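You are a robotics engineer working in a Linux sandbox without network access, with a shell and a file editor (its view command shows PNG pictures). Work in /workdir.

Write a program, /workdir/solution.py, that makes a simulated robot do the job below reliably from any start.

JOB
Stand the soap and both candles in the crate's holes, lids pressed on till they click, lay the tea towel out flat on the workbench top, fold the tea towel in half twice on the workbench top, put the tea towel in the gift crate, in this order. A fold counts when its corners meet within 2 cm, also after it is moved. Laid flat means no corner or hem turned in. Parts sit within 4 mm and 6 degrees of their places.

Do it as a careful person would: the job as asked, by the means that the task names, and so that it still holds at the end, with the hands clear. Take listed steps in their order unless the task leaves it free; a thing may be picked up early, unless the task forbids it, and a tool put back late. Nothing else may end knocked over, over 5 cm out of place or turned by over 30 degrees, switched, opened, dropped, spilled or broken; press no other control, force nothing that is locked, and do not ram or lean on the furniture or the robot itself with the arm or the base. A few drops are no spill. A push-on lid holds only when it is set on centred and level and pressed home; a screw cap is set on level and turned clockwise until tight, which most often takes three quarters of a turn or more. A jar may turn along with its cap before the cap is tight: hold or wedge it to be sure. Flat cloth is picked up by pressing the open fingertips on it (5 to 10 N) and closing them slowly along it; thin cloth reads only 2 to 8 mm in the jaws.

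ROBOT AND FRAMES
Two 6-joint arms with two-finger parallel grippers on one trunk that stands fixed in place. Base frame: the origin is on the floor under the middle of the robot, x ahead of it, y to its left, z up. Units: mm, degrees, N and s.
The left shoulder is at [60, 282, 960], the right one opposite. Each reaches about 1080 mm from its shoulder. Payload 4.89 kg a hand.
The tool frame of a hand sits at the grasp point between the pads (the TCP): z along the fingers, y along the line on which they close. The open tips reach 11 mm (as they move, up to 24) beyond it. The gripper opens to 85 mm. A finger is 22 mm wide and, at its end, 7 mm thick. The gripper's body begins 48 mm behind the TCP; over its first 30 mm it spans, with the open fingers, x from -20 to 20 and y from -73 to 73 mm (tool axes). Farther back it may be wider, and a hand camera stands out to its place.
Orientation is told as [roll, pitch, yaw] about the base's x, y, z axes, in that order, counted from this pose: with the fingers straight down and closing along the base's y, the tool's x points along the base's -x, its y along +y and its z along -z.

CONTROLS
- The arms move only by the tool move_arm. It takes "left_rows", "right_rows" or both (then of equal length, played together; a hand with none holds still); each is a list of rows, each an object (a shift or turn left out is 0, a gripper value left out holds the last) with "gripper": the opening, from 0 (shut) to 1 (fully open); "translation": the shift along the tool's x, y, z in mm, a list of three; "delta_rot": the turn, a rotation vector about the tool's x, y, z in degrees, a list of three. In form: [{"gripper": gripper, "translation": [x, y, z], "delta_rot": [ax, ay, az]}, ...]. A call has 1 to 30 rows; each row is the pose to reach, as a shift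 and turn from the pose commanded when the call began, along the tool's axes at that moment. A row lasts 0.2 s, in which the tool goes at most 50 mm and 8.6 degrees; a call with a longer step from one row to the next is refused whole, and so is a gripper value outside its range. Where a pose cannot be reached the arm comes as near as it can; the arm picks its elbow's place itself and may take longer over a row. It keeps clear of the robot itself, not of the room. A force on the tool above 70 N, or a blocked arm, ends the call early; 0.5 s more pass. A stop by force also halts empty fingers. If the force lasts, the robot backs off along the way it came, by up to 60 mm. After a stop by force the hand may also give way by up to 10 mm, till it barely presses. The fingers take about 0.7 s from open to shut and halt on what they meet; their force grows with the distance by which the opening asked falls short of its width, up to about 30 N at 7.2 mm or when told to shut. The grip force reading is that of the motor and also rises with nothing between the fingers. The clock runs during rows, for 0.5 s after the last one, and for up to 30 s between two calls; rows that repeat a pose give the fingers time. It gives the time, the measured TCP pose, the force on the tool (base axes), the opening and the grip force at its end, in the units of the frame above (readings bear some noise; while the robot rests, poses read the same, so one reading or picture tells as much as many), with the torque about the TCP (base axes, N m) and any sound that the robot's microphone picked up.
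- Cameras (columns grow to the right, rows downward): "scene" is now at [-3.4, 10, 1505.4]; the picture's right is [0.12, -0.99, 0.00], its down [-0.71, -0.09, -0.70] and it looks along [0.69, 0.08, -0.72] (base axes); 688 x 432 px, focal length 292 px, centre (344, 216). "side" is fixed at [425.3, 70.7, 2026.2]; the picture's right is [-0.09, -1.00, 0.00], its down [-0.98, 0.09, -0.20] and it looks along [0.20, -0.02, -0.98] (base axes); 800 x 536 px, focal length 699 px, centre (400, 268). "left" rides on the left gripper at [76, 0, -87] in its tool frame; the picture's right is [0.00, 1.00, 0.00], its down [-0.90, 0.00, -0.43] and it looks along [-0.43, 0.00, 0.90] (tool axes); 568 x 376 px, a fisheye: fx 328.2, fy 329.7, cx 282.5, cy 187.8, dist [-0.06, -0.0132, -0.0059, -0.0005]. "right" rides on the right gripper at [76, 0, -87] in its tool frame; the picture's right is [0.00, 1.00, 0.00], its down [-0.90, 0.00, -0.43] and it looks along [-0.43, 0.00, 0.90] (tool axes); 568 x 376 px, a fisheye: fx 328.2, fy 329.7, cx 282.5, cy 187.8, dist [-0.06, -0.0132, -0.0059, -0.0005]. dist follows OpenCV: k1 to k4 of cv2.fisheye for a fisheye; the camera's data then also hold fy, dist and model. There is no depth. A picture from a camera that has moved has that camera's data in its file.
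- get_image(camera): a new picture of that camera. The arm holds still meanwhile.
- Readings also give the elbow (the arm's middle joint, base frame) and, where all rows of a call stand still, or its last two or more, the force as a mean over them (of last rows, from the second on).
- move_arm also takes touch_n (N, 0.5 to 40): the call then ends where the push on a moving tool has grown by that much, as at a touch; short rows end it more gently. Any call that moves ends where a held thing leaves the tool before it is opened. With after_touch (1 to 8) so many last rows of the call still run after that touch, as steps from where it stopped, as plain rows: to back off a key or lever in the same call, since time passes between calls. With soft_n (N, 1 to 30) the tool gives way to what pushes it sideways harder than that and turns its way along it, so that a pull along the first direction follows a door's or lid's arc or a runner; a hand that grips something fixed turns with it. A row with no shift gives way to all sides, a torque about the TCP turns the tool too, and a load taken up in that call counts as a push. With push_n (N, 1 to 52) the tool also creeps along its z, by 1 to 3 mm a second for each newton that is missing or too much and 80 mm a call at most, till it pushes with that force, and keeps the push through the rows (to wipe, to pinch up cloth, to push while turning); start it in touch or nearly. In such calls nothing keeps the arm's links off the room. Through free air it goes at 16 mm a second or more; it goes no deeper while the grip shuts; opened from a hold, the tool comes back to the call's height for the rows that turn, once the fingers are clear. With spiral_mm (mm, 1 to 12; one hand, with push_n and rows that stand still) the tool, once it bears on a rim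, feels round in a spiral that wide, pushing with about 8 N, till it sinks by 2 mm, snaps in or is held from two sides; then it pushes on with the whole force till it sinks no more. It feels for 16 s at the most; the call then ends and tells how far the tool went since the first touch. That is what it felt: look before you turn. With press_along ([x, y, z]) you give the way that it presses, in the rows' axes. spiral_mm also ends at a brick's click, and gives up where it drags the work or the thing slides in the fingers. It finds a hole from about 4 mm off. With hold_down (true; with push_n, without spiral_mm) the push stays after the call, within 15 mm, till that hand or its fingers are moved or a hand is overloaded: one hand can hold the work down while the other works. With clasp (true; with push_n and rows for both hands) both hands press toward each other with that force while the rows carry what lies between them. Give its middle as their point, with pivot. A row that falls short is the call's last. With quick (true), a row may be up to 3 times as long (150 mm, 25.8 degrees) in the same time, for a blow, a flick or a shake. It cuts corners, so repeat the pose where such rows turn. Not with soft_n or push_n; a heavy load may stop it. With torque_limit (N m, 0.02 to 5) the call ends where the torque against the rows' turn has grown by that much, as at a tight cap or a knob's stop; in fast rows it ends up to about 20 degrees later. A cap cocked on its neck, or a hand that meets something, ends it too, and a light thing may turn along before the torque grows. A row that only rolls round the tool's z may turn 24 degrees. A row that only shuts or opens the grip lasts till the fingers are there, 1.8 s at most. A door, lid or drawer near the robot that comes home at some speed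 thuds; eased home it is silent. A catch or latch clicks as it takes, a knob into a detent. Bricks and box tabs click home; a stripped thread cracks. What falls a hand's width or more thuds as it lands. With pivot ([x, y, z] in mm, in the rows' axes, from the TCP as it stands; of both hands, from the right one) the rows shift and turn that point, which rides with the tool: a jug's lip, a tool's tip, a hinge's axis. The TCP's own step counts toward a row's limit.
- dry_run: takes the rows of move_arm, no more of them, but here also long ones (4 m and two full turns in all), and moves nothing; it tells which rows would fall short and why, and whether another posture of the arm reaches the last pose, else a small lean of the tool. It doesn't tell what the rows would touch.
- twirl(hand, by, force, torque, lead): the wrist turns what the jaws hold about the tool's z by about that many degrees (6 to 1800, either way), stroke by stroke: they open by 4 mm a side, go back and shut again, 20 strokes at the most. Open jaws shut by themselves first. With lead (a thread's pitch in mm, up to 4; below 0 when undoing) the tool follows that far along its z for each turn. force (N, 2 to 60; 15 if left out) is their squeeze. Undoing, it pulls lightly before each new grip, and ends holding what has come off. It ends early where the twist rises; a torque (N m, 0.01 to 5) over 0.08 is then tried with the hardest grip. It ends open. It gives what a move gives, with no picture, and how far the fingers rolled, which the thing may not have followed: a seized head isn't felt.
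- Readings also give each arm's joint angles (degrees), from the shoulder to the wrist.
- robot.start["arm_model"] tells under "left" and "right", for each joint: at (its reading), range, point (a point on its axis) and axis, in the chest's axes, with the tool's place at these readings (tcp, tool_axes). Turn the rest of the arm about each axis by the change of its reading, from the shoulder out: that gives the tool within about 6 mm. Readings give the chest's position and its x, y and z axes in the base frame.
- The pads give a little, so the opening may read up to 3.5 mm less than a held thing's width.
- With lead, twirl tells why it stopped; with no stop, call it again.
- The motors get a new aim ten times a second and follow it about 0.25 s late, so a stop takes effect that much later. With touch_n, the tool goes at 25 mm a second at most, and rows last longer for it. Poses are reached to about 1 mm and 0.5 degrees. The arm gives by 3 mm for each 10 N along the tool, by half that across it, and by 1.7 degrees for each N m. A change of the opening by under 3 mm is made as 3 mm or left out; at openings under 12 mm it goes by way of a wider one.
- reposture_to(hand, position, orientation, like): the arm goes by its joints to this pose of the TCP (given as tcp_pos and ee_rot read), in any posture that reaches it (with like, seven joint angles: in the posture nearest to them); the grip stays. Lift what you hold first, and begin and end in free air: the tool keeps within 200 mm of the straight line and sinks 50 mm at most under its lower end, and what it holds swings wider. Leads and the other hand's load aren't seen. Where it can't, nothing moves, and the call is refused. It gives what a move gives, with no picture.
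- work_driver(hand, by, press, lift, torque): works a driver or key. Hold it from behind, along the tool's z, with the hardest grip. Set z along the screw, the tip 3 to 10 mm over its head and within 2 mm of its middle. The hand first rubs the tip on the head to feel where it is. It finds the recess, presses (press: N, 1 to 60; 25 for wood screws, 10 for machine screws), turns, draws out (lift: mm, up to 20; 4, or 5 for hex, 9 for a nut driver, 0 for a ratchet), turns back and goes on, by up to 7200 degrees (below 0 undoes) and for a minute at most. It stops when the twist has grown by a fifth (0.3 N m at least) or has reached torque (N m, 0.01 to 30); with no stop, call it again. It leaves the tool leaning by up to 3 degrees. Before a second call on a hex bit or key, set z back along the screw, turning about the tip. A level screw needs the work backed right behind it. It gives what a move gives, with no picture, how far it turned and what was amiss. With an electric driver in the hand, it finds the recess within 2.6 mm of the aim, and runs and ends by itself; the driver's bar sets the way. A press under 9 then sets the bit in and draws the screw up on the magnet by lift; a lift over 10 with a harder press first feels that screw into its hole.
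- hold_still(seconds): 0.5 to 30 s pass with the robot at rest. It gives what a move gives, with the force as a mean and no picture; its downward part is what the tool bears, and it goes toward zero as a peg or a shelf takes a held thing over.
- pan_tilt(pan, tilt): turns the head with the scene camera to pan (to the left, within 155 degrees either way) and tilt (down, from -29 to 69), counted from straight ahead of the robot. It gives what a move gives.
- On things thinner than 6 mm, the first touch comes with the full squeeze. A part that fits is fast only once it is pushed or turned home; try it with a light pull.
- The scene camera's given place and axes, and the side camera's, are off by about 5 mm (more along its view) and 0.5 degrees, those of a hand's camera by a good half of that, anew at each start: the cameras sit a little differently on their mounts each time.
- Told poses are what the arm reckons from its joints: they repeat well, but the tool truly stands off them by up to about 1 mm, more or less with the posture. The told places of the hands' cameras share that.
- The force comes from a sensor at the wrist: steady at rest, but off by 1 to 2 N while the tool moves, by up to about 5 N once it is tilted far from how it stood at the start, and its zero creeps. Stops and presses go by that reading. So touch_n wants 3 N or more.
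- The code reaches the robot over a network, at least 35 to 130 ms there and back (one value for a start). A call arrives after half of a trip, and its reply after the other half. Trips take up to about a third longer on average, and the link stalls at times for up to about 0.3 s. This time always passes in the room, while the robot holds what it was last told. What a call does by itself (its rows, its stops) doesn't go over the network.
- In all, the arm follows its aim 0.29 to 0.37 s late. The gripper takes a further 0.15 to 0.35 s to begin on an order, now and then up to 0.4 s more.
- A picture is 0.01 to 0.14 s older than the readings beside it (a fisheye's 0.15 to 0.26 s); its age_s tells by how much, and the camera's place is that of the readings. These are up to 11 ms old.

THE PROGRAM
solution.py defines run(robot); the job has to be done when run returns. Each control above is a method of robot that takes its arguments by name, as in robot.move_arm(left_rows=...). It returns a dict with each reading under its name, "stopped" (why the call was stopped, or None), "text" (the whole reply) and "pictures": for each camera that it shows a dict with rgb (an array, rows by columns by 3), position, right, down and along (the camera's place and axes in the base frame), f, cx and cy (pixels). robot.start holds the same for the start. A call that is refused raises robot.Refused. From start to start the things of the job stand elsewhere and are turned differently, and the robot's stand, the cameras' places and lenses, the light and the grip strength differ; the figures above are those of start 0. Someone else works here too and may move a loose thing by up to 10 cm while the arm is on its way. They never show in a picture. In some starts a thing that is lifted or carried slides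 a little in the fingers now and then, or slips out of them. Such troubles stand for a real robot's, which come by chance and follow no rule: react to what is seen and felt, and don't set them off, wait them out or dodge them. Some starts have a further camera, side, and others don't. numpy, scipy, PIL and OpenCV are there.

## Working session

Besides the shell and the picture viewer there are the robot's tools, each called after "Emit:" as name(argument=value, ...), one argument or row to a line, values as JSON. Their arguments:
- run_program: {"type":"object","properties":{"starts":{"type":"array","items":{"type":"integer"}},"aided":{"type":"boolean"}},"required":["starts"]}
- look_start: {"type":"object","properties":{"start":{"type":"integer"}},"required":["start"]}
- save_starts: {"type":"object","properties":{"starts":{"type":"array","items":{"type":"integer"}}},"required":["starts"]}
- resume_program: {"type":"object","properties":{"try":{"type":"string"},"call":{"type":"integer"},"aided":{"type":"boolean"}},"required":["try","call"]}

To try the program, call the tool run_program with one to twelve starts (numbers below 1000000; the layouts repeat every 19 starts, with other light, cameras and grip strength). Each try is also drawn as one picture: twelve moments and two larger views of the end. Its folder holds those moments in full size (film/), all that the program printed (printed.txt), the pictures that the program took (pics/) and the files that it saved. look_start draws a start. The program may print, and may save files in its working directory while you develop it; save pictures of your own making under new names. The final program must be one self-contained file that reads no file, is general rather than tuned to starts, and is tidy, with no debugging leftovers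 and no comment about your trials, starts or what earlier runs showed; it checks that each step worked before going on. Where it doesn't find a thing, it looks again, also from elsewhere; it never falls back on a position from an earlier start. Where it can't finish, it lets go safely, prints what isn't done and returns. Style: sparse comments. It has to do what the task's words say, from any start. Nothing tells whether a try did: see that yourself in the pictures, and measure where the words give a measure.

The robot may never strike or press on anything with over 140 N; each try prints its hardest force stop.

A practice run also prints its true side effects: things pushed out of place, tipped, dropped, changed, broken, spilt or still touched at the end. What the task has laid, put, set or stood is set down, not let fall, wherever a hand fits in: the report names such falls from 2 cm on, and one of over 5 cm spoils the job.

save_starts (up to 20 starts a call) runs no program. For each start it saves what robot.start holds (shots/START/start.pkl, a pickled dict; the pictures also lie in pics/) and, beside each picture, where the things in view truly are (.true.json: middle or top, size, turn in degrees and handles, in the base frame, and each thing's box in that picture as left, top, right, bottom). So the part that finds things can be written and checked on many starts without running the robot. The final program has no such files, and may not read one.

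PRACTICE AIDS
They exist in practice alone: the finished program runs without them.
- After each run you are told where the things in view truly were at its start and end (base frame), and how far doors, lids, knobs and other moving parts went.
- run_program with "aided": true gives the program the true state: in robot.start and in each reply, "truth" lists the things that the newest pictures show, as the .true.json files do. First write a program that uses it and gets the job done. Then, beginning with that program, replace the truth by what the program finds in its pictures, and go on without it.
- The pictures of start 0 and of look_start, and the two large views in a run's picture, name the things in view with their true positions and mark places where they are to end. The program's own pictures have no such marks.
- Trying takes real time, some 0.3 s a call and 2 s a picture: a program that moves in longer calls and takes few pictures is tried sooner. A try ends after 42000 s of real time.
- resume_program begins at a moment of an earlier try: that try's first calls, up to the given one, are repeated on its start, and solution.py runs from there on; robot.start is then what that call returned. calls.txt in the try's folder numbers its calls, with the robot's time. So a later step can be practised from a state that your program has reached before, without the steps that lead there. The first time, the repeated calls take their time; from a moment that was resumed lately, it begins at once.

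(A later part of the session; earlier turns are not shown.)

```bash
cd /workdir; wc -l src/*.py; cat src/h_fold.py
```

```text
    86 src/a_geom.py
   310 src/b_motion.py
   165 src/c_camera.py
   318 src/d_sight.py
   477 src/e_parts.py
   259 src/f_cloth.py
   387 src/g_towel.py
   298 src/h_fold.py
    75 src/z_main.py
  2375 total
# ---------------------------------------------------------------- folding the towel

class Line:
    """A line across the cloth, its ends named by the hands that take them; the cloth trails toward body."""

    def __init__(self, right, left, side=1):
        self.ends = {"right": np.asarray(right, float), "left": np.asarray(left, float)}
        self.middle, self.length = (self.ends["right"] + self.ends["left"]) / 2, dist(right, left)
        self.way, self.side = unit(self.ends["left"] - self.ends["right"]), side
        self.body, self.yaw = -side * normal(self.way), bearing(self.way)

    def moved(self, middle, yaw):
        half = self.length / 2 * heading(yaw)
        return Line(np.asarray(middle) - half, np.asarray(middle) + half, self.side)


@dataclasses.dataclass
class Drape:
    """How the cloth is taken at a line, and how it hangs and is laid down."""
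    width: float
    depth: float
    aside: float
    stored: float
    tilts: tuple
    free: float = 0.0
    floor: float = 0.0
    drag: float = 0.0
    skim: float = 0.0
    clear: float = 25.0


FIRST_FOLD = Drape(48, depth=3, aside=20, stored=24, tilts=(35, 25, 15, 0), free=TOWEL_LONG / 2 - 24, drag=90, skim=110)
SECOND_FOLD = Drape(FULL_GAP, depth=28, aside=26, stored=32, tilts=(0, -10, -20))
INTO_CRATE = Drape(FULL_GAP, depth=34, aside=26, stored=35, tilts=(24, 12, 0), free=135, floor=6, drag=14, skim=45, clear=70)


class Move:
    """Both hands on the ends of a line, each pinch closing across it, from there to a goal."""

    def __init__(self, drape, line, goal, dips, turns):
        self.drape, self.line, self.goal, self.dips, self.turns = drape, line, goal, dips, turns
        self.descent = None

    def poses(self, line, depth, z, tilt=0.0, gap=0.0, dips=None):
        """The poses with the fingertips that far toward the cloth's side, and tilted to point at it."""
        poses = {}
        for hand, dip, turn in zip(HANDS, dips or self.dips, self.turns):
            inward = -SIDE[hand] * line.way
            r = (turned(at(normal(line.body), 0), -tilt) @ turned(at(normal(inward), 0), dip)
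                 @ tool(bearing(inward) + turn))
            xy = line.ends[hand] + self.drape.aside * inward + depth * line.body
            poses[hand] = tips_on(at(xy, BENCH_TOP + z), r, gap), r, gap
        return poses

    def taking(self):
        """From above the line down to the pinch."""
        return [self.poses(self.line, self.drape.depth, z, 0.0, self.drape.width) for z in (60, 16, -2)]

    def lifting(self):
        return [self.poses(self.line, self.drape.depth, z) for z in (30, self.drape.free + self.drape.clear)]

    def trailing(self, first_tilt, last_tilt, dips):
        """From hanging free, by a flat glide that sweeps the hems back, down to the crease on the goal."""
        d = self.drape
        run, low = d.free + d.drag, d.free + 8 - 0.28 * d.skim
        rest = run - d.skim
        return [self.poses(self.goal, d.stored + ahead, d.floor + z, first_tilt + k * (last_tilt - first_tilt), 0.0, dips)
                for ahead, z, k in ((run, d.free + d.clear - d.floor, 0), (run, d.free + 8, 0), (rest, low, 0.3),
                                    (0.44 * rest, 0.52 * low, 0.7), (0.11 * rest, 0.16 * low + 8, 1), (0, 10, 1))]

    def plan(self, arms):
        """Finds the descent with the most tilt at its end; gives that tilt, or None if the arms have no room."""
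        def fit(steps):
            return all(arms.clearance(step) > 10 for step in steps)

        d, taking, end = self.drape, self.taking(), self.poses(self.goal, 0, 0)
        if not fit(taking) or any(abs(arms.swing_and_spin(hand, *taking[-1][hand][:2], *end[hand][:2])[1]) > 150
                                  for hand in HANDS):
            return None
        near = [(self.dips[0] + a, self.dips[1] + b) for a, b in ((0, 0), (10, 0), (0, 10), (-10, 0), (0, -10))]
        for last, dips in itertools.product(d.tilts, near):
            if fit([self.poses(self.goal, d.stored - out, d.floor + z, last, 0.0, dips) for out, z in ((0, 8), (26, 40))]):
                for first in (0, 12, 24, 36):
                    self.descent = self.trailing(first, last, dips)
                    if fit(self.descent):
                        self.info = first, last, dips
                        return last
        return None


class EdgeMove(Move):
    """The same for an edge that stands out over the bench's front, taken with one finger under all its layers."""

    SLANT, UPRIGHT = 35, -20

    def under(self, depth, z, gap):
        """The poses with the lower fingertips that far in from the edge."""
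        run, rise = gap / 2 * heading(self.SLANT)
        return self.poses(self.line, depth + run, z + rise, self.SLANT, gap)

    def taking(self):
        """Round the edge and up under it; then the fingers near each other and stand it up."""
        depth = self.drape.depth
        return ([self.under(*step, FULL_GAP) for step in ((-14, 40), (-14, -depth - 4), (depth, -depth - 4), (depth, 3))]
                + [self.under(depth, 3, gap) for gap in np.linspace(FULL_GAP, 20, 10)[1:]]
                + [self.poses(self.line, depth + 8, 12, self.UPRIGHT, 20.0)])

    def lifting(self):
        return [self.poses(self.line, depth, z) for depth, z in ((47, 32), (115, 165), (135, 210))]


class OverMove(EdgeMove):
    """Takes that edge over to the opposite one, on a path that leaves the lower half where it lies."""

    def lifting(self):
        return [self.poses(self.line, 45, 26)]

    def trailing(self, first_tilt, last_tilt, dips):
        stored, middle = self.drape.stored, dist(self.line.middle, self.goal.middle) / 2
        return [self.poses(self.goal, depth, z, last_tilt - k * first_tilt, 0.0, dips) for depth, z, k in (
            (middle, middle - 45, 1), (stored + 70, 75, 0.6), (stored + 20, 30, 0), (stored, 10, 0))]


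class Folder(ClothHands):
    """Folds the flat towel twice, and lays it in the crate."""

    DIPS = sorted(itertools.product(range(-30, 31, 10), repeat=2), key=lambda dips: math.hypot(*dips))

    def choose(self, drape, ways, kind=Move):
        """Of several lines with their goals, the move with the hands most nearly upright: its cost, and the move."""
        best = (np.inf, None)
        for dips, (k, (line, goal)) in itertools.product(self.DIPS, enumerate(ways)):
            for turns in itertools.product((0, 180), repeat=2):
                cost, move = 2 * k + math.hypot(*dips), kind(drape, line, goal, dips, turns)
                tilt = move.plan(self.arms) if cost < best[0] else None
                if tilt is not None:
                    best = min(best, (cost + 1.2 * (drape.tilts[0] - tilt), move), key=lambda option: option[0])
        return best

    def check_place(self, cloth, hands=HANDS):
        """Makes sure by the hands' cameras that the towel still lies where it was seen."""
        edges = np.concatenate([cloth.edges_in(self.arms.shot(hand)) for hand in hands])
        LOG("edges", len(edges), round(float(edges.mean()), 2))
        if edges.sum() < 0.7 * len(edges):
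            raise Trouble("the towel is not where it was")

    def approach(self, move, cloth):
        """Brings the hands over the line; gives the steps from there to the pinch."""
        if move is None:
            raise Trouble("there is no room to move the towel")
        LOG("line", round(move.line.yaw), move.turns, move.dips, move.info)
        for hand in HANDS:
            self.packer.park(hand)
        first, *rest = move.taking()
        self.arms.travel(first, settle=3)
        self.check_place(cloth)
        return rest

    def hang_up(self, move):
        self.held = dict.fromkeys(HANDS, 0)
        TW(self.arms, "pinch", "right")
        self.check_holds()
        self.carry(move.lifting() + move.descent[:1], 18, settle=8)
        TW(self.arms, "hung", "right")
        LOG([self.arms.gap(hand) for hand in HANDS])

    def lay_down(self, move):
        """Brings the held line down on its goal, and sweeps the fingers off it."""
        arms = self.arms
        self.carry(move.descent[1:], 14, free_end=False, settle=2)
        TW(arms, "down", "right")
        arms.fingers({hand: [14.0, 26.0, 26.0] for hand in HANDS})
        self.held.clear()
        self.carry([{hand: (arms.pos(hand) + at(-out * move.goal.body, up), arms.rot(hand)) for hand in HANDS}
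                    for out, up in (((26, 8), (30, 70)) if move.drape.floor else ((30, 16), (40, 70)))], 8)

    def move_edge(self, move, cloth):
        steps = self.approach(move, cloth)
        self.arms.move(*steps[:2], step=5, settle=1, touch_n=8)
        self.arms.move(*steps[2:], step=5, swing=5, settle=2)
        TW(self.arms, "stood", "right")
        self.arms.fingers({hand: [14.0, 8.0, 0.0, 0.0] for hand in HANDS})
        self.hang_up(move)
        self.lay_down(move)

    def handy_y(self):
        """Where along the bench both hands get at the folded towel best."""
        return max(self.bench.right + 330, min(self.left_end() - 190, -110))

    def draw_to_edge(self, frame, drape):
        """Slides the towel till its front edge stands out over the bench's; gives that edge, the back one and the towel."""
        line, deep = Line(frame.corners[0], frame.corners[3]), frame.sides[[0, 2]].mean()
        edge = line.moved([self.bench.front - drape.depth - 6, max(line.middle[1], self.handy_y())], 90)
        for _ in range(3):
            inside = max(58, self.bench.front + 22 - line.middle[0])
            self.wipe({hand: [each.ends[hand] - 25 * SIDE[hand] * each.way + inside * each.body for each in (line, edge)]
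                       for hand in HANDS})
            frame = Frame(self.survey(("right", 0.55 * deep, edge.middle[1] - self.bench.right, 280 + 0.6 * deep)))
            back = Line(frame.corners[1], frame.corners[2])
            line = line.moved(back.middle - deep * back.body, line.yaw + wrap(frame.yaw() - line.yaw))
            LOG("edge", line.middle - edge.middle, line.yaw, back.length - edge.length)
            if abs(back.length - edge.length) > 14 or dist(line.middle, edge.middle) > 110:
                break
            if abs(line.middle[0] - edge.middle[0]) < 6 and abs(line.yaw - 90) < 3:
                return edge.moved([edge.middle[0], line.middle[1]], 90), edge.moved(back.middle, back.yaw), frame.cloth
        raise Trouble("the towel did not slide to the edge")

    def fold_once(self, frame):
        """Pinches both ends of the middle line at once, and trails the hanging halves down."""
        lines = {0: Line(frame.middle(3), frame.middle(1)), 180: Line(frame.middle(1), frame.middle(3), -1)}
        move = self.choose(FIRST_FOLD, [(line, line.moved([self.bench.front + 178, self.bench.right + y], yaw))
                                        for y in (500, 460, 420) for yaw, line in lines.items()])[1]
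        self.arms.move(self.approach(move, frame.cloth)[0], step=15)
        self.gather(HANDS, 10)
        self.hang_up(move)
        self.lay_down(move)

    def fold_again(self, frame):
        """Takes both layers by the front edge, and lays that on the back edge."""
        edge, back, cloth = self.draw_to_edge(frame, SECOND_FOLD)
        self.move_edge(self.choose(SECOND_FOLD, [(edge, Line(*back.ends.values(), -1))], OverMove)[1], cloth)

    def folded(self, times):
        """The towel's frame, if it is seen to be folded that often with its corners together."""
        frame = Frame(self.survey(*[("right", 170, 370, 420)] * (times == 2)))
        if not frame.shows(times):
            raise Trouble("the towel does not lie as it should")
        return frame

    def turn_round(self, frame):
        """Spins the folded towel by half a turn under the open fingertips."""
        arms, bench, yaw = self.arms, self.bench, frame.yaw() - 90
        shares = (0, *np.linspace(0, 1, 5), 1)
        spots = [frame.corners.mean(0), *[(bench.front + 165, self.handy_y())] * 5, (bench.front + 125, self.handy_y())]
        for start, way in itertools.product((0, 180, 90, -90), (1, -1)):
            path = [{"right": (tips_on(at(xy, bench.top + 8), r, FULL_GAP), r)} for xy, share in zip(spots, shares)
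                    for r in [tool(yaw + start + share * (180 * way - yaw))]]
            spins = [arm_posture("right", *step["right"])[2] for step in path]
            if min(map(arms.clearance, path)) > 10 and abs(np.diff(spins)).max() < 90:
                break
        else:
            raise Trouble("there is no room to turn the towel")
        p, r = path[0]["right"]
        arms.travel({"right": (p + 70 * UP, r, FULL_GAP)}, settle=3)
        self.check_place(frame.cloth, ["right"])
        arms.move(path[0], step=15)
        arms.press("right", 8, 5)
        rows = arms.plan([{"right": (at(step["right"][0], arms.pos("right")[2]), step["right"][1])} for step in path[1:]], 6, 4)
        arms.play(rows + rows[-1:] * 2, push_n=8)
        arms.rise("right", 45, 15)

    def way_into(self, line, crate):
        """The towel's line with its goal in a crate, which is taken to stand there from now on."""
        self.packer.crate, room = crate, crate.compartment()
        self.bench.loose = crate.walls() + self.packer.packed()
        yaw = line.yaw + wrap(room.yaw - line.yaw, 180)
        return [(line, line.moved(room.xy + 78 * heading(yaw + 90), yaw))]

    def put_in_crate(self, frame):
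        """Takes the folded towel by its open edge, with the four corners in one hand, and lays it in the compartment."""
        packer = self.packer
        if frame.cloth.print_middle()[1] < frame.cloth.middle[1]:
            self.turn_round(frame)
            frame = self.folded(2)
        crate, (edge, _, cloth) = packer.crate, self.draw_to_edge(frame, INTO_CRATE)
        spare = crate.rim()[0][:, 1].min() - edge.ends["left"][1] - 50
        spots = (Crate(crate.xy - [0, by], crate.yaw) for by in (0, 50, 100, 150) if by < spare)
        spot = next((spot for spot in spots if self.choose(INTO_CRATE, self.way_into(edge, spot), EdgeMove)[0] < 32), crate)
        LOG("bring", spot.xy - crate.xy)
        packer.crate = crate
        packer.park("right")
        packer.slide_crate(spot, 20)
        self.move_edge(self.choose(INTO_CRATE, self.way_into(edge, packer.crate), EdgeMove)[1], cloth)

    def seen_in_crate(self):
        """The towel, if it is seen in or about the compartment."""
        packer = self.packer
        packer.park("right")
        packer.look_at_crate()
        room = packer.crate.compartment()
        shot = self.arms.look("left", at(room.xy, Crate.FLOOR), 360, gap=0.0)
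        TW(self.arms, "packed", "left")
        cloth = shot and Cloth(packer.without_packed(shot, *packer.filled), Bench(self.bench.front, room.xy[1] - 200, Crate.FLOOR + 6))
        return cloth if cloth and cloth.found and (room.beside(cloth.points) < 0).mean() > 0.2 else None

    def is_packed(self, cloth):
        return Frame(cloth).shows(2) and self.packer.crate.compartment().beside(cloth.outline).max() < 8

    def take_out(self, cloth):
        """Lifts the towel out of the crate and puts it on the bench."""
        arms, bench, room = self.arms, self.bench, self.packer.crate.compartment()
        spot = min(cloth.points[ndimage.binary_erosion(cloth.mask, iterations=12)[cloth.mask][::7]], key=lambda xy: dist(xy, room.xy))
        if not self.take("left", Corner(spot - [0, 38], heading(90)), 90):
            raise Trouble("there is no room to take the towel out of the crate")
        self.carry([{"left": self.holding("left", at(xy, bench.top + z), 90, 0)} for xy, z in (
            ([bench.front + 170, spot[1]], 200), ([bench.front + 170, spot[1]], 470), ([bench.front + 170, bench.right + 400], 470))])
        self.put_down("left")
```

```bash
cd /workdir; cat src/f_cloth.py; cat src/z_main.py; cat dev/f2.py; cat dev/full.sh dev/mk.sh dev/par.sh
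```

```text
# ---------------------------------------------------------------- seeing the towel

TOWEL_LONG, TOWEL_SHORT = 478.0, 326.0
STRIPES = (17.5, 31.5)


class Corner:
    """A point of the outline; at a true corner, hem and edge lead along the short and the long side."""

    def __init__(self, tip, inward, hem=None, edge=None, runs=(0.0, 0.0)):
        self.tip, self.inward, self.hem, self.edge = tip, inward, hem, edge
        self.hem_run, self.edge_run = runs
        self.true = hem is not None

    def pinches(self):
        """The ways to pinch it, the better one first: the spot, where the cloth leads from it, and the opening."""
        across = [(self.tip + 38 * self.inward, self.inward, 55.0)]
        return [(self.tip + 18 * self.edge + 31 * self.hem, self.edge, 42.0)] + across if self.true else across


class Cloth:
    """The towel as one picture shows it on the bench."""

    def __init__(self, shot, bench):
        self.extent = (bench.front - 30, bench.right - 20), (bench.back, bench.left - 180), bench.top + 1
        view = self.view = TopView(shot, *self.extent)
        lean = (shot.origin[0] - view.x) / (shot.origin[2] - view.z)
        past_ledge = view.x + np.maximum(85 * lean, 115 * lean)
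        self.seen = (view.seen & (view.x > bench.front + 5) & (view.y > bench.right + 4)
                     & (past_ledge < bench.ledge - 3) & (view.x < bench.back - 35))
        logs = view.logs(0.9)
        r, g, b = np.moveaxis(logs, -1, 0)
        self.light = logs.mean(2)
        self.mask = self.segment(g - b, r - g)
        self.found = self.mask is not None
        self.outline, self.corners = np.zeros((0, 2)), []
        if not self.found:
            return
        self.red = (r - g) - np.median((r - g)[self.mask])
        self.area = float((self.mask & self.seen).sum())
        self.points = view.place(np.argwhere(self.mask)[::7])
        self.middle = self.points.mean(0)
        contour = max(cv2.findContours(self.mask.astype(np.uint8), cv2.RETR_EXTERNAL, cv2.CHAIN_APPROX_NONE)[0],
                      key=len)[:, 0, ::-1]
        self.trace(view.place(contour))
        self.corners = self.find_corners()

    def segment(self, yellow, red):
        """The towel is less yellow than the wood. The hands' cameras know it by its red print, the head's by its size."""
        if self.seen.sum() < 3000:
            return None
        lit = opened(self.seen & (self.light > np.median(self.light[self.seen]) - 0.9), 1)
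        smooth = cv2.medianBlur(yellow, 5)
        ink = cv2.morphologyEx(np.where(lit, red - yellow, np.float32(9)), cv2.MORPH_TOPHAT, disc(12))
        printed = opened(~grown(~lit, 2) & (ink > 0.2), 1)
        if self.view.shot.hand is None:
            printed |= opened(lit & (smooth < np.percentile(smooth[lit], 8)), 4)
        if printed.sum() < 100:
            return None
        beside = lit & grown(printed, 4)
        tan = smooth - local_mean(smooth, beside, 40)
        pale = opened(lit & (tan < 0.025), 2)
        seeds = 1 * ndimage.binary_propagation(pale & beside, mask=pale) + 2 * opened(lit & (tan > 0.17), 1)
        relief = np.where(lit, 60 + 400 * tan.clip(-0.1, 0.4), 255).astype(np.uint8)
        mask = lit & (cv2.watershed(np.dstack([relief] * 3), np.where(lit, seeds, 3).astype(np.int32)) == 1)
        for _ in range(2):
            core, wood = opened(mask, 3), lit & ~grown(opened(mask, 2), 4)
            if not core.any() or not wood.any():
                return None
            mask = lit & (yellow < 0.5 * (local_mean(yellow, core, 20) + local_mean(yellow, wood, 14)))
        mask = opened(closed(mask | printed, 2), 1)
        labels, _ = ndimage.label(mask | closed(opened(mask, 3), 24) & ~self.seen)
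        mask = ndimage.binary_fill_holes(labels == np.argmax(np.bincount(labels[printed])))
        return mask if mask.sum() > 1500 else None

    def trace(self, contour):
        """Keeps the outline with a point every millimetre, and which of it is really seen."""
        smooth = ndimage.gaussian_filter1d(contour, 1.0, axis=0, mode="wrap")
        loop = np.vstack([smooth, smooth[:1]])
        run = np.concatenate([[0], np.cumsum(np.linalg.norm(np.diff(loop, axis=0), axis=1))])
        self.outline = np.column_stack([np.interp(np.arange(0, run[-1], 1.0), run, loop[:, k]) for k in (0, 1)])
        self.real = self.view.sample(grown(~self.seen, 2), self.outline) < 0.5

    def print_middle(self):
        return self.view.place(np.argwhere(self.mask & (self.red > 0.5 * self.red[self.mask].max())).mean(0))

    def covers(self, xy):
        return self.view.sample(self.mask, xy) > 0.5

    def along(self, i, first, last):
        return (i + np.arange(first, last, 1 if last > first else -1)) % len(self.outline)

    def straight_run(self, i, way):
        """How far the outline goes on from its point i without a kink or bend."""
        path = self.outline[self.along(i, way * 6, way * min(640, len(self.outline) // 2))]
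        if len(path) < 40:
            return 0.0
        steps = path[24:] - path[:-24]
        course = np.unwrap(np.arctan2(steps[:, 1], steps[:, 0]))
        kink = np.concatenate([np.zeros(min(16, len(course))), abs(course[16:] - course[:-16])])
        bad = (abs(course - np.median(course[:40])) > 0.5) | (kink > 0.33)
        return dist(self.outline[i], path[(np.argmax(bad) if bad.any() else len(course) - 1) + 16])

    def stripe_score(self, tip, hem, edge):
        across = normal(hem) * np.sign(normal(hem) @ edge)
        offsets = np.arange(0, 46.0)
        skew = edge / max(edge @ across, 0.5)
        grid = tip + offsets[:, None, None] * skew + np.arange(5, 26.0, 2)[None, :, None] * hem
        profile = self.view.sample(np.where(self.mask, self.red, 0), grid).mean(1)
        best = 0.0
        for shift in np.arange(-4, 4.1, 1.0):
            for scale in (0.85, 1.0, 1.12):
                first, second, between, rim = np.interp(
                    shift + scale * np.array([*STRIPES, np.mean(STRIPES), 8.0]), offsets, profile)
                best = max(best, min(first, second) - max(between, rim))
        return best

    def find_corners(self):
        p = self.outline
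        if len(p) < 150:
            return []
        a, b = np.roll(p, 20, 0) - p, np.roll(p, -20, 0) - p
        angle = np.degrees(abs(np.arctan2(a[:, 0] * b[:, 1] - a[:, 1] * b[:, 0], (a * b).sum(1))))
        angle[~self.covers(p + 0.3 * (a + b))] = 180
        corners = []
        for i in np.flatnonzero((angle < 125) & (angle == ndimage.minimum_filter1d(angle, 41, mode="wrap"))):
            if not self.real[self.along(i, -26, 26)].all():
                continue
            sides = []
            for way in (1, -1):
                run = self.straight_run(i, way)
                middle, d = fit_line(p[self.along(i, way * 6, way * int(np.clip(run - 15, 28, 60)))])
                sides.append((middle, d * np.sign(d @ (middle - p[i])), run))
            (m1, d1, run1), (m2, d2, run2) = sides
            corner = Corner(p[i], unit(d1 + d2))
            if abs(d1 @ d2) < 0.45 and dist(crossing(m1, d1, m2, d2), p[i]) < 8:
                tip = crossing(m1, d1, m2, d2)
                one, two = self.stripe_score(tip, d1, d2), self.stripe_score(tip, d2, d1)
                if max(one, two) > 0.08:
                    corner = (Corner(tip, unit(d1 + d2), d1, d2, (run1, run2)) if one > two
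                              else Corner(tip, unit(d1 + d2), d2, d1, (run2, run1)))
            corners.append(corner)
        return corners

    def end_toward(self, way, within=15):
        """The corner, or else the point of the outline, that lies farthest in a direction."""
        tip = self.outline[np.argmax(np.where(self.real, self.outline @ way, -1e9))]
        return self.corner_near(tip, within)

    def corner_near(self, xy, within):
        """The nearest true corner, or else the nearest point of the outline."""
        near = [c for c in self.corners if c.true and dist(c.tip, xy) < within]
        tip = self.outline[np.argmin(np.linalg.norm(self.outline - xy, axis=1))]
        return min(near, key=lambda c: dist(c.tip, xy), default=self.rim_at(tip))

    def rim_at(self, tip):
        return Corner(tip, unit((self.points[np.linalg.norm(self.points - tip, axis=1) < 55] - tip).sum(0)))

    def edges_in(self, shot):
        """For the points of the outline that a later picture shows, whether there is still an edge."""
        view = TopView(shot, *self.extent)
        logs = view.logs(1.5)
        out = normal((np.roll(self.outline, 5, 0) - np.roll(self.outline, -5, 0)).T).T
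        out *= 1 if self.covers(self.outline - out).mean() > 0.5 else -1
        pairs = np.array([self.outline - out, self.outline + out])
        lit = view.seen & (logs[..., 1] > np.median(logs[..., 1][view.seen]) - 0.9)
        inside, outside = view.sample(logs[..., 1] - logs[..., 2], pairs)
        return (outside > inside + 0.07)[self.real & (view.sample(lit, pairs) > 0.99).all(0) & (pairs[1, :, 0] > view.low[0] + 33)]

    def reaches_back(self, x, y, width):
        """Whether its back edge runs level and beyond x, wherever it is seen over that width about y."""
        rows = abs(self.view.x[:, 0] - x - 7) < 45
        clear = self.seen & (self.light > np.median(self.light[self.mask]) - 1.0)
        beyond = self.mask[rows][:, clear[rows].all(0) & (abs(self.view.y[0] - y) < width / 2)].sum(0) - 38
        LOG("open", len(beyond), np.percentile(beyond, [3, 97]) if len(beyond) else 0)
        return len(beyond) > 150 and max(0, np.percentile(beyond, 97) - 35) <= np.percentile(beyond, 3)

    def tips(self, y):
        """Where it reaches farthest to the front, on either side of y."""
        rim = self.outline[self.real]
        return {hand: rim[np.argmin(rim[:, 0] + 1000 * (SIDE[hand] * (rim[:, 1] - y) < 50))] for hand in HANDS}

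    def upper_tip(self, tips):
        """Of two overlapping halves, the upper one's edge runs on past their notch as a faint dark line."""
        right, left = tips["right"], tips["left"]
        rim = self.outline[(self.outline[:, 1] >= right[1]) & (self.outline[:, 1] <= left[1])
                           & (self.outline[:, 0] < max(right[0], left[0]) + 120)]
        notch = max(rim, key=lambda p: (p - right) @ normal(right - left), default=right)
        dark = cv2.morphologyEx(self.view.logs(1.0)[..., 0], cv2.MORPH_BLACKHAT, disc(5)).clip(0, 0.06)
        dark[grown(self.red > 0.1, 2) | grown(~(self.mask & self.seen), 4)] = 0

        def score(tip):
            ways = [heading(bearing(notch - tip) + turn) for turn in range(-14, 15, 2)]
            lines = [notch + off * normal(way) + np.arange(10, 150, 2)[:, None] * way for way in ways for off in range(-8, 9, 2)]
            return self.view.sample(dark, lines).mean(1).max() - 1e-4 * tip[0]

        return max(HANDS, key=lambda hand: score(tips[hand]))


class Frame:
    """The four straight sides that fit a cloth's outline; corners run front right, back right, back left, front left."""

    def __init__(self, cloth):
        self.cloth = cloth
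        seen = cloth.outline[cloth.real if cloth.real.sum() > 100 else slice(None)]
        corners = cv2.boxPoints(cv2.minAreaRect(cloth.outline.astype(np.float32))).astype(float)
        corners = np.array(sorted(corners, key=lambda c: bearing(c - corners.mean(0))))
        for reach in (22, 9, 4):
            lines = []
            for a, b in zip(corners, np.roll(corners, -1, 0)):
                way = unit(b - a)
                near = seen[(abs((seen - a) @ normal(way)) < reach) & (abs((seen - (a + b) / 2) @ way) < dist(a, b) / 2 - 12)]
                lines.append(fit_line(near) if len(near) > 0.3 * dist(a, b) + 2 else (a, way))
            corners = np.array([crossing(*lines[k - 1], *lines[k]) for k in range(4)])
        self.corners = corners
        self.sides = np.linalg.norm(np.roll(corners, -1, 0) - corners, axis=1)
        self.skew = abs(dist(corners[0], corners[2]) - dist(corners[1], corners[3]))
        polygon = corners.astype(np.float32)
        self.stray = max(abs(cv2.pointPolygonTest(polygon, (float(x), float(y)), True)) for x, y in seen[::2])
        self.blunt = max(np.linalg.norm(seen - corner, axis=1).min() for corner in corners)

    def middle(self, side):
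        """The middle of the right, back, left or front side."""
        return (self.corners[side] + self.corners[(side + 1) % 4]) / 2

    def yaw(self):
        """Which way it runs from right to left, going by its sides."""
        return bearing(self.middle(1) - self.middle(3)) + 90

    def shows(self, folds):
        """Whether this is the towel folded that often, with no hem or corner turned in or standing out."""
        deep, wide, under, over, ragged = ((TOWEL_SHORT, TOWEL_LONG, 9, 13, 7.5), (TOWEL_SHORT, TOWEL_LONG / 2, 12, 16, 16),
                                           (TOWEL_SHORT / 2, TOWEL_LONG / 2, 22, 28, 22))[folds]
        error = self.sides - [deep, wide, deep, wide]
        LOG("frame", self.corners[0] - [self.cloth.view.low[0] + 30, self.cloth.view.low[1] + 20], self.sides, "skew", self.skew, "stray", self.stray, "blunt", self.blunt)
        return -under < error.min() and error.max() < over and max(self.stray, self.blunt, self.skew / 2.5) < ragged


def hanging_end(shot, bench, grip):
    """The lowest point of the towel that hangs from a grip, seen against the wardrobe and the bench."""
    x, z = np.meshgrid(grip[0] + np.arange(-140, 140, 2.0), np.arange(bench.top + 6, grip[2] - 150, 2.0))
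    points = np.dstack([x, np.full_like(x, grip[1]), z])
    uv = shot.pixels(points).astype(np.float32)
    ray = points - shot.origin
    reach = np.minimum((bench.right - 25 - grip[1]) / ray[..., 1], (bench.top - z) / np.minimum(ray[..., 2], -1e-6))
    behind = x + reach * ray[..., 0]
    seen = ((cv2.remap(shot.clear().astype(np.uint8), uv, None, cv2.INTER_NEAREST) > 0)
            & (behind > bench.front) & (behind < bench.ledge))
    _, g, b = np.moveaxis(np.log(cv2.blur(cv2.remap(shot.rgb, uv, None, cv2.INTER_LINEAR), (3, 3)) + 6.0), -1, 0)
    if seen.sum() < 3000:
        return None
    white, wood = np.percentile((g - b)[seen], [1.5, 70])
    labels, count = ndimage.label(opened(seen & (g - b < white + 0.45 * (wood - white)), 1))
    if not count or wood - white < 0.12:
        return None
    towel = points[labels == 1 + np.argmax(np.bincount(labels.ravel())[1:])]
    return towel[np.argmin(towel[:, 2])]


# ---------------------------------------------------------------- the job

class Job:
    STEPS = ["lay the towel out flat", "fold the towel once", "fold the towel again", "put the towel in the crate"]

    def __init__(self, arms):
        self.arms, self.packer = arms, Packer(arms)
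        self.spreader = self.folder = self.home = None
        self.done = 0

    def put_down(self):
        for hands in filter(None, (self.spreader, self.folder)):
            hands.put_down(*hands.held)

    def fold_towel(self):
        """Takes the steps in turn, each from a look that shows the last one done."""
        folder, self.done = self.folder, 0
        self.packer.park("right")
        self.packer.look_at_crate()
        self.packer.make_room(640)
        LOG("STATE", keep(self.arms, self.packer, home=[*self.home.xy.round(1).tolist(), round(float(self.home.yaw), 1)]))
        frame = self.spreader.spread()
        for folds, step in enumerate((folder.fold_once, folder.fold_again, folder.put_in_crate)):
            self.done = folds + 1
            for last in (False, False, True):
                try:
                    step(frame)
                    break
                except Trouble:
                    if last:
                        raise
                    self.put_down()
                    frame = folder.folded(folds)
            if folds < 2:
                frame = folder.folded(folds + 1)

    def do(self):
        packer = self.packer
        packer.find_room()
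        packer.pack()
        packer.look_at_crate()
        self.home = packer.crate
        self.spreader, self.folder = Spreader(self.arms, packer), Folder(self.arms, packer)
        for _ in range(8):
            try:
                self.fold_towel()
            except Trouble:
                self.put_down()
            cloth = self.folder.seen_in_crate()
            if cloth and self.done == 3 and self.folder.is_packed(cloth):
                self.done = 4
                return
            if self.arms.state["t"] > TIME_LIMIT:
                raise Trouble("the time is up")
            if cloth:
                self.folder.take_out(cloth)

    def tidy_up(self):
        self.put_down()
        if self.home:
            self.packer.park("right")
            self.packer.slide_crate(self.home, 10)
        if self.arms.bench:
            self.packer.park("left")


def run(robot):
    job = Job(Arms(robot))
    for step in (job.do, job.tidy_up):
        try:
            step()
        except Trouble as trouble:
            print("Stopped:", trouble)
    for item in job.packer.undone() + job.STEPS[job.done:]:
        print("Not done:", item)
from fake import *
import traceback,time
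class FF:
    def __init__(s,B,x0,y0,dx,dy):
        o=np.array([B.front+x0,B.right+y0]); s.corners=o+np.array([[0,0],[dx,0],[dx,dy],[0,dy]]); s.cloth=s
    middle=Frame.middle
    def shows(s,*a): return True
    def edges_in(s,e): return np.ones(9,bool)
def step(name,f,out,a):
    a.least=1e9; t=time.time()
    try: f(); out.append('%s %.0f(%.0fs)'%(name,a.least,time.time()-t))
    except Exception as e: out.append('%s FAIL %s @%s'%(name,str(e)[:30],' '.join('%s:%d'%(q.name,q.lineno) for q in traceback.extract_tb(e.__traceback__)[2:-1])))
which=sys.argv[2].split(',') if len(sys.argv)>2 else os.environ.get('STEPS','edge,lay,wipe,f1,f2,crate').split(',')
for s in range(int(sys.argv[1]),19,2):
    B=true_bench(s); a=FA(B); P=Packer(a); P.crate=true_crate(s); P.filled={k:[True]*len(v) for k,v in P.filled.items()}
    P.left_limit=lambda:B.right+986
    home=P.crate; pend=[]; out=[]; g['LOG']=lambda *v:None
    def lac():
        if pend: P.crate=pend.pop()
        assert a.look('left',at(P.crate.xy,766),330,0); B.loose=P.crate.walls()+P.packed(); return type('S',(),{'hand':'left'})
    real=P.slide_crate
    def slide(goal,w): pend[:]=[goal,P.crate]; real(goal,w); pend.clear()
    P.slide_crate=slide; P.look_at_crate=lac; B.loose=P.crate.walls()+P.packed()
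    of=a.fingers
    def fing(gaps,**o):
        of(gaps,**o)
        if pend and gaps.get('left')==[0.0]*3: a.state['left_finger_gap']=6
    a.fingers=fing
    step('room',lambda:(P.park('right'),P.make_room(640)),out,a)
    S=Spreader(a,P); F=Folder(a,P); logs=[]
    g['LOG']=lambda *v:logs.append(v)
    le=S.left_end()-B.right; y0=le-300-239
    cs=[Corner(np.array([B.front+16,B.right+y0]),heading(45),heading(0),heading(90)),Corner(np.array([B.front+16,B.right+y0+478]),heading(-45),heading(0),heading(-90))]
    FC.view=type('V',(),dict(x=np.full(9000,B.front+215),y=np.full(9000,B.right+le-300))); FC.mask=FC.seen=np.ones(9000,bool); FC.corner_near=lambda s,xy,w:min(s.corners,key=lambda c:dist(c.tip,xy))
    S.cloth_in=lambda sh:FC(cs)
    if 'edge' in which:
        step('survey',lambda:S.survey(),out,a)
        step('edge',lambda:S.take_long_edge(*cs),out,a)
        a.taut=[464,464]
        step('lay',lambda:S.lay(S.stretch()) or 1/0,out,a); S.held.clear()
    if 'wipe' in which:
        step('wipe',lambda:(S.survey(),S.wipe({h:(np.array([B.front+225,B.right+y]),np.array([B.front+320,B.right+y])) for h,y in(('right',y0+23),('left',y0+455))})),out,a)
    fr=FF(B,16,y0,326,478); F.cloth_in=lambda sh:fr; g['Frame']=lambda c:c
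    if 'f1' in which: step('f1',lambda:(F.survey(),F.fold_once(fr)),out,a); F.held.clear()
    ys=[v for v in logs if v[0]=='line']
    fr=FF(B,14,float(os.environ.get('Y',500))-239,330,239); fr.sides=np.array([330,239,330,239.])
    ow=F.wipe
    def wp(*v):
        ow(*v); fr.corners=fr.corners-[fr.corners[0,0]-B.front+32,0]
    F.wipe=wp
    if 'f2' in which: step('f2',lambda:(F.survey(),F.fold_again(fr)),out,a); F.held.clear()
    fr=FF(B,133,float(os.environ.get('Y',500))-239,168,239)
    if 'turn' in which: step('turn',lambda:(F.survey(),F.turn_round(fr)),out,a)
    fr=FF(B,36,max(330,min(le-190,-110-B.right))-120,168,239); fr.sides=np.array([168,239,168,239.])
    if 'crate' in which: step('crate',lambda:(F.survey(('right',150,330,400)),F.put_in_crate(fr),P.park('right'),P.park('left')),out,a)
    step('home',lambda:(P.slide_crate(home,10),P.park('left')),out,a)
    info=[v for v in logs if v[0] in("line","bring","turn")]
    print('%2d'%s,round(B.front),round(B.right),' '.join(out),str(info).replace(' ','').replace("'",''),flush=True)
#!/bin/bash
# full build with logging: full.sh [extra.py]
cd /workdir; cat $(ls src/[a-z]_*.py) dev/exp_common.py > solution.py
echo 'Arms=XArms; run=guarded(run)' >> solution.py; [ -n "$1" ] && cat $1 >> solution.py; python3 -m py_compile solution.py; date
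#!/bin/bash
# experiment build: mk.sh < body
cd /workdir; cat $(ls src/[a-y]_*.py) dev/exp_common.py - > solution.py; python3 -m py_compile solution.py; date
export OMP_NUM_THREADS=1 OPENBLAS_NUM_THREADS=1; (timeout 500 python3 $1 0 > /tmp/a0.txt 2>&1 &  timeout 500 python3 $1 1 > /tmp/a1.txt 2>&1; wait); cat /tmp/a0.txt /tmp/a1.txt | sort | cut -c1-260
```

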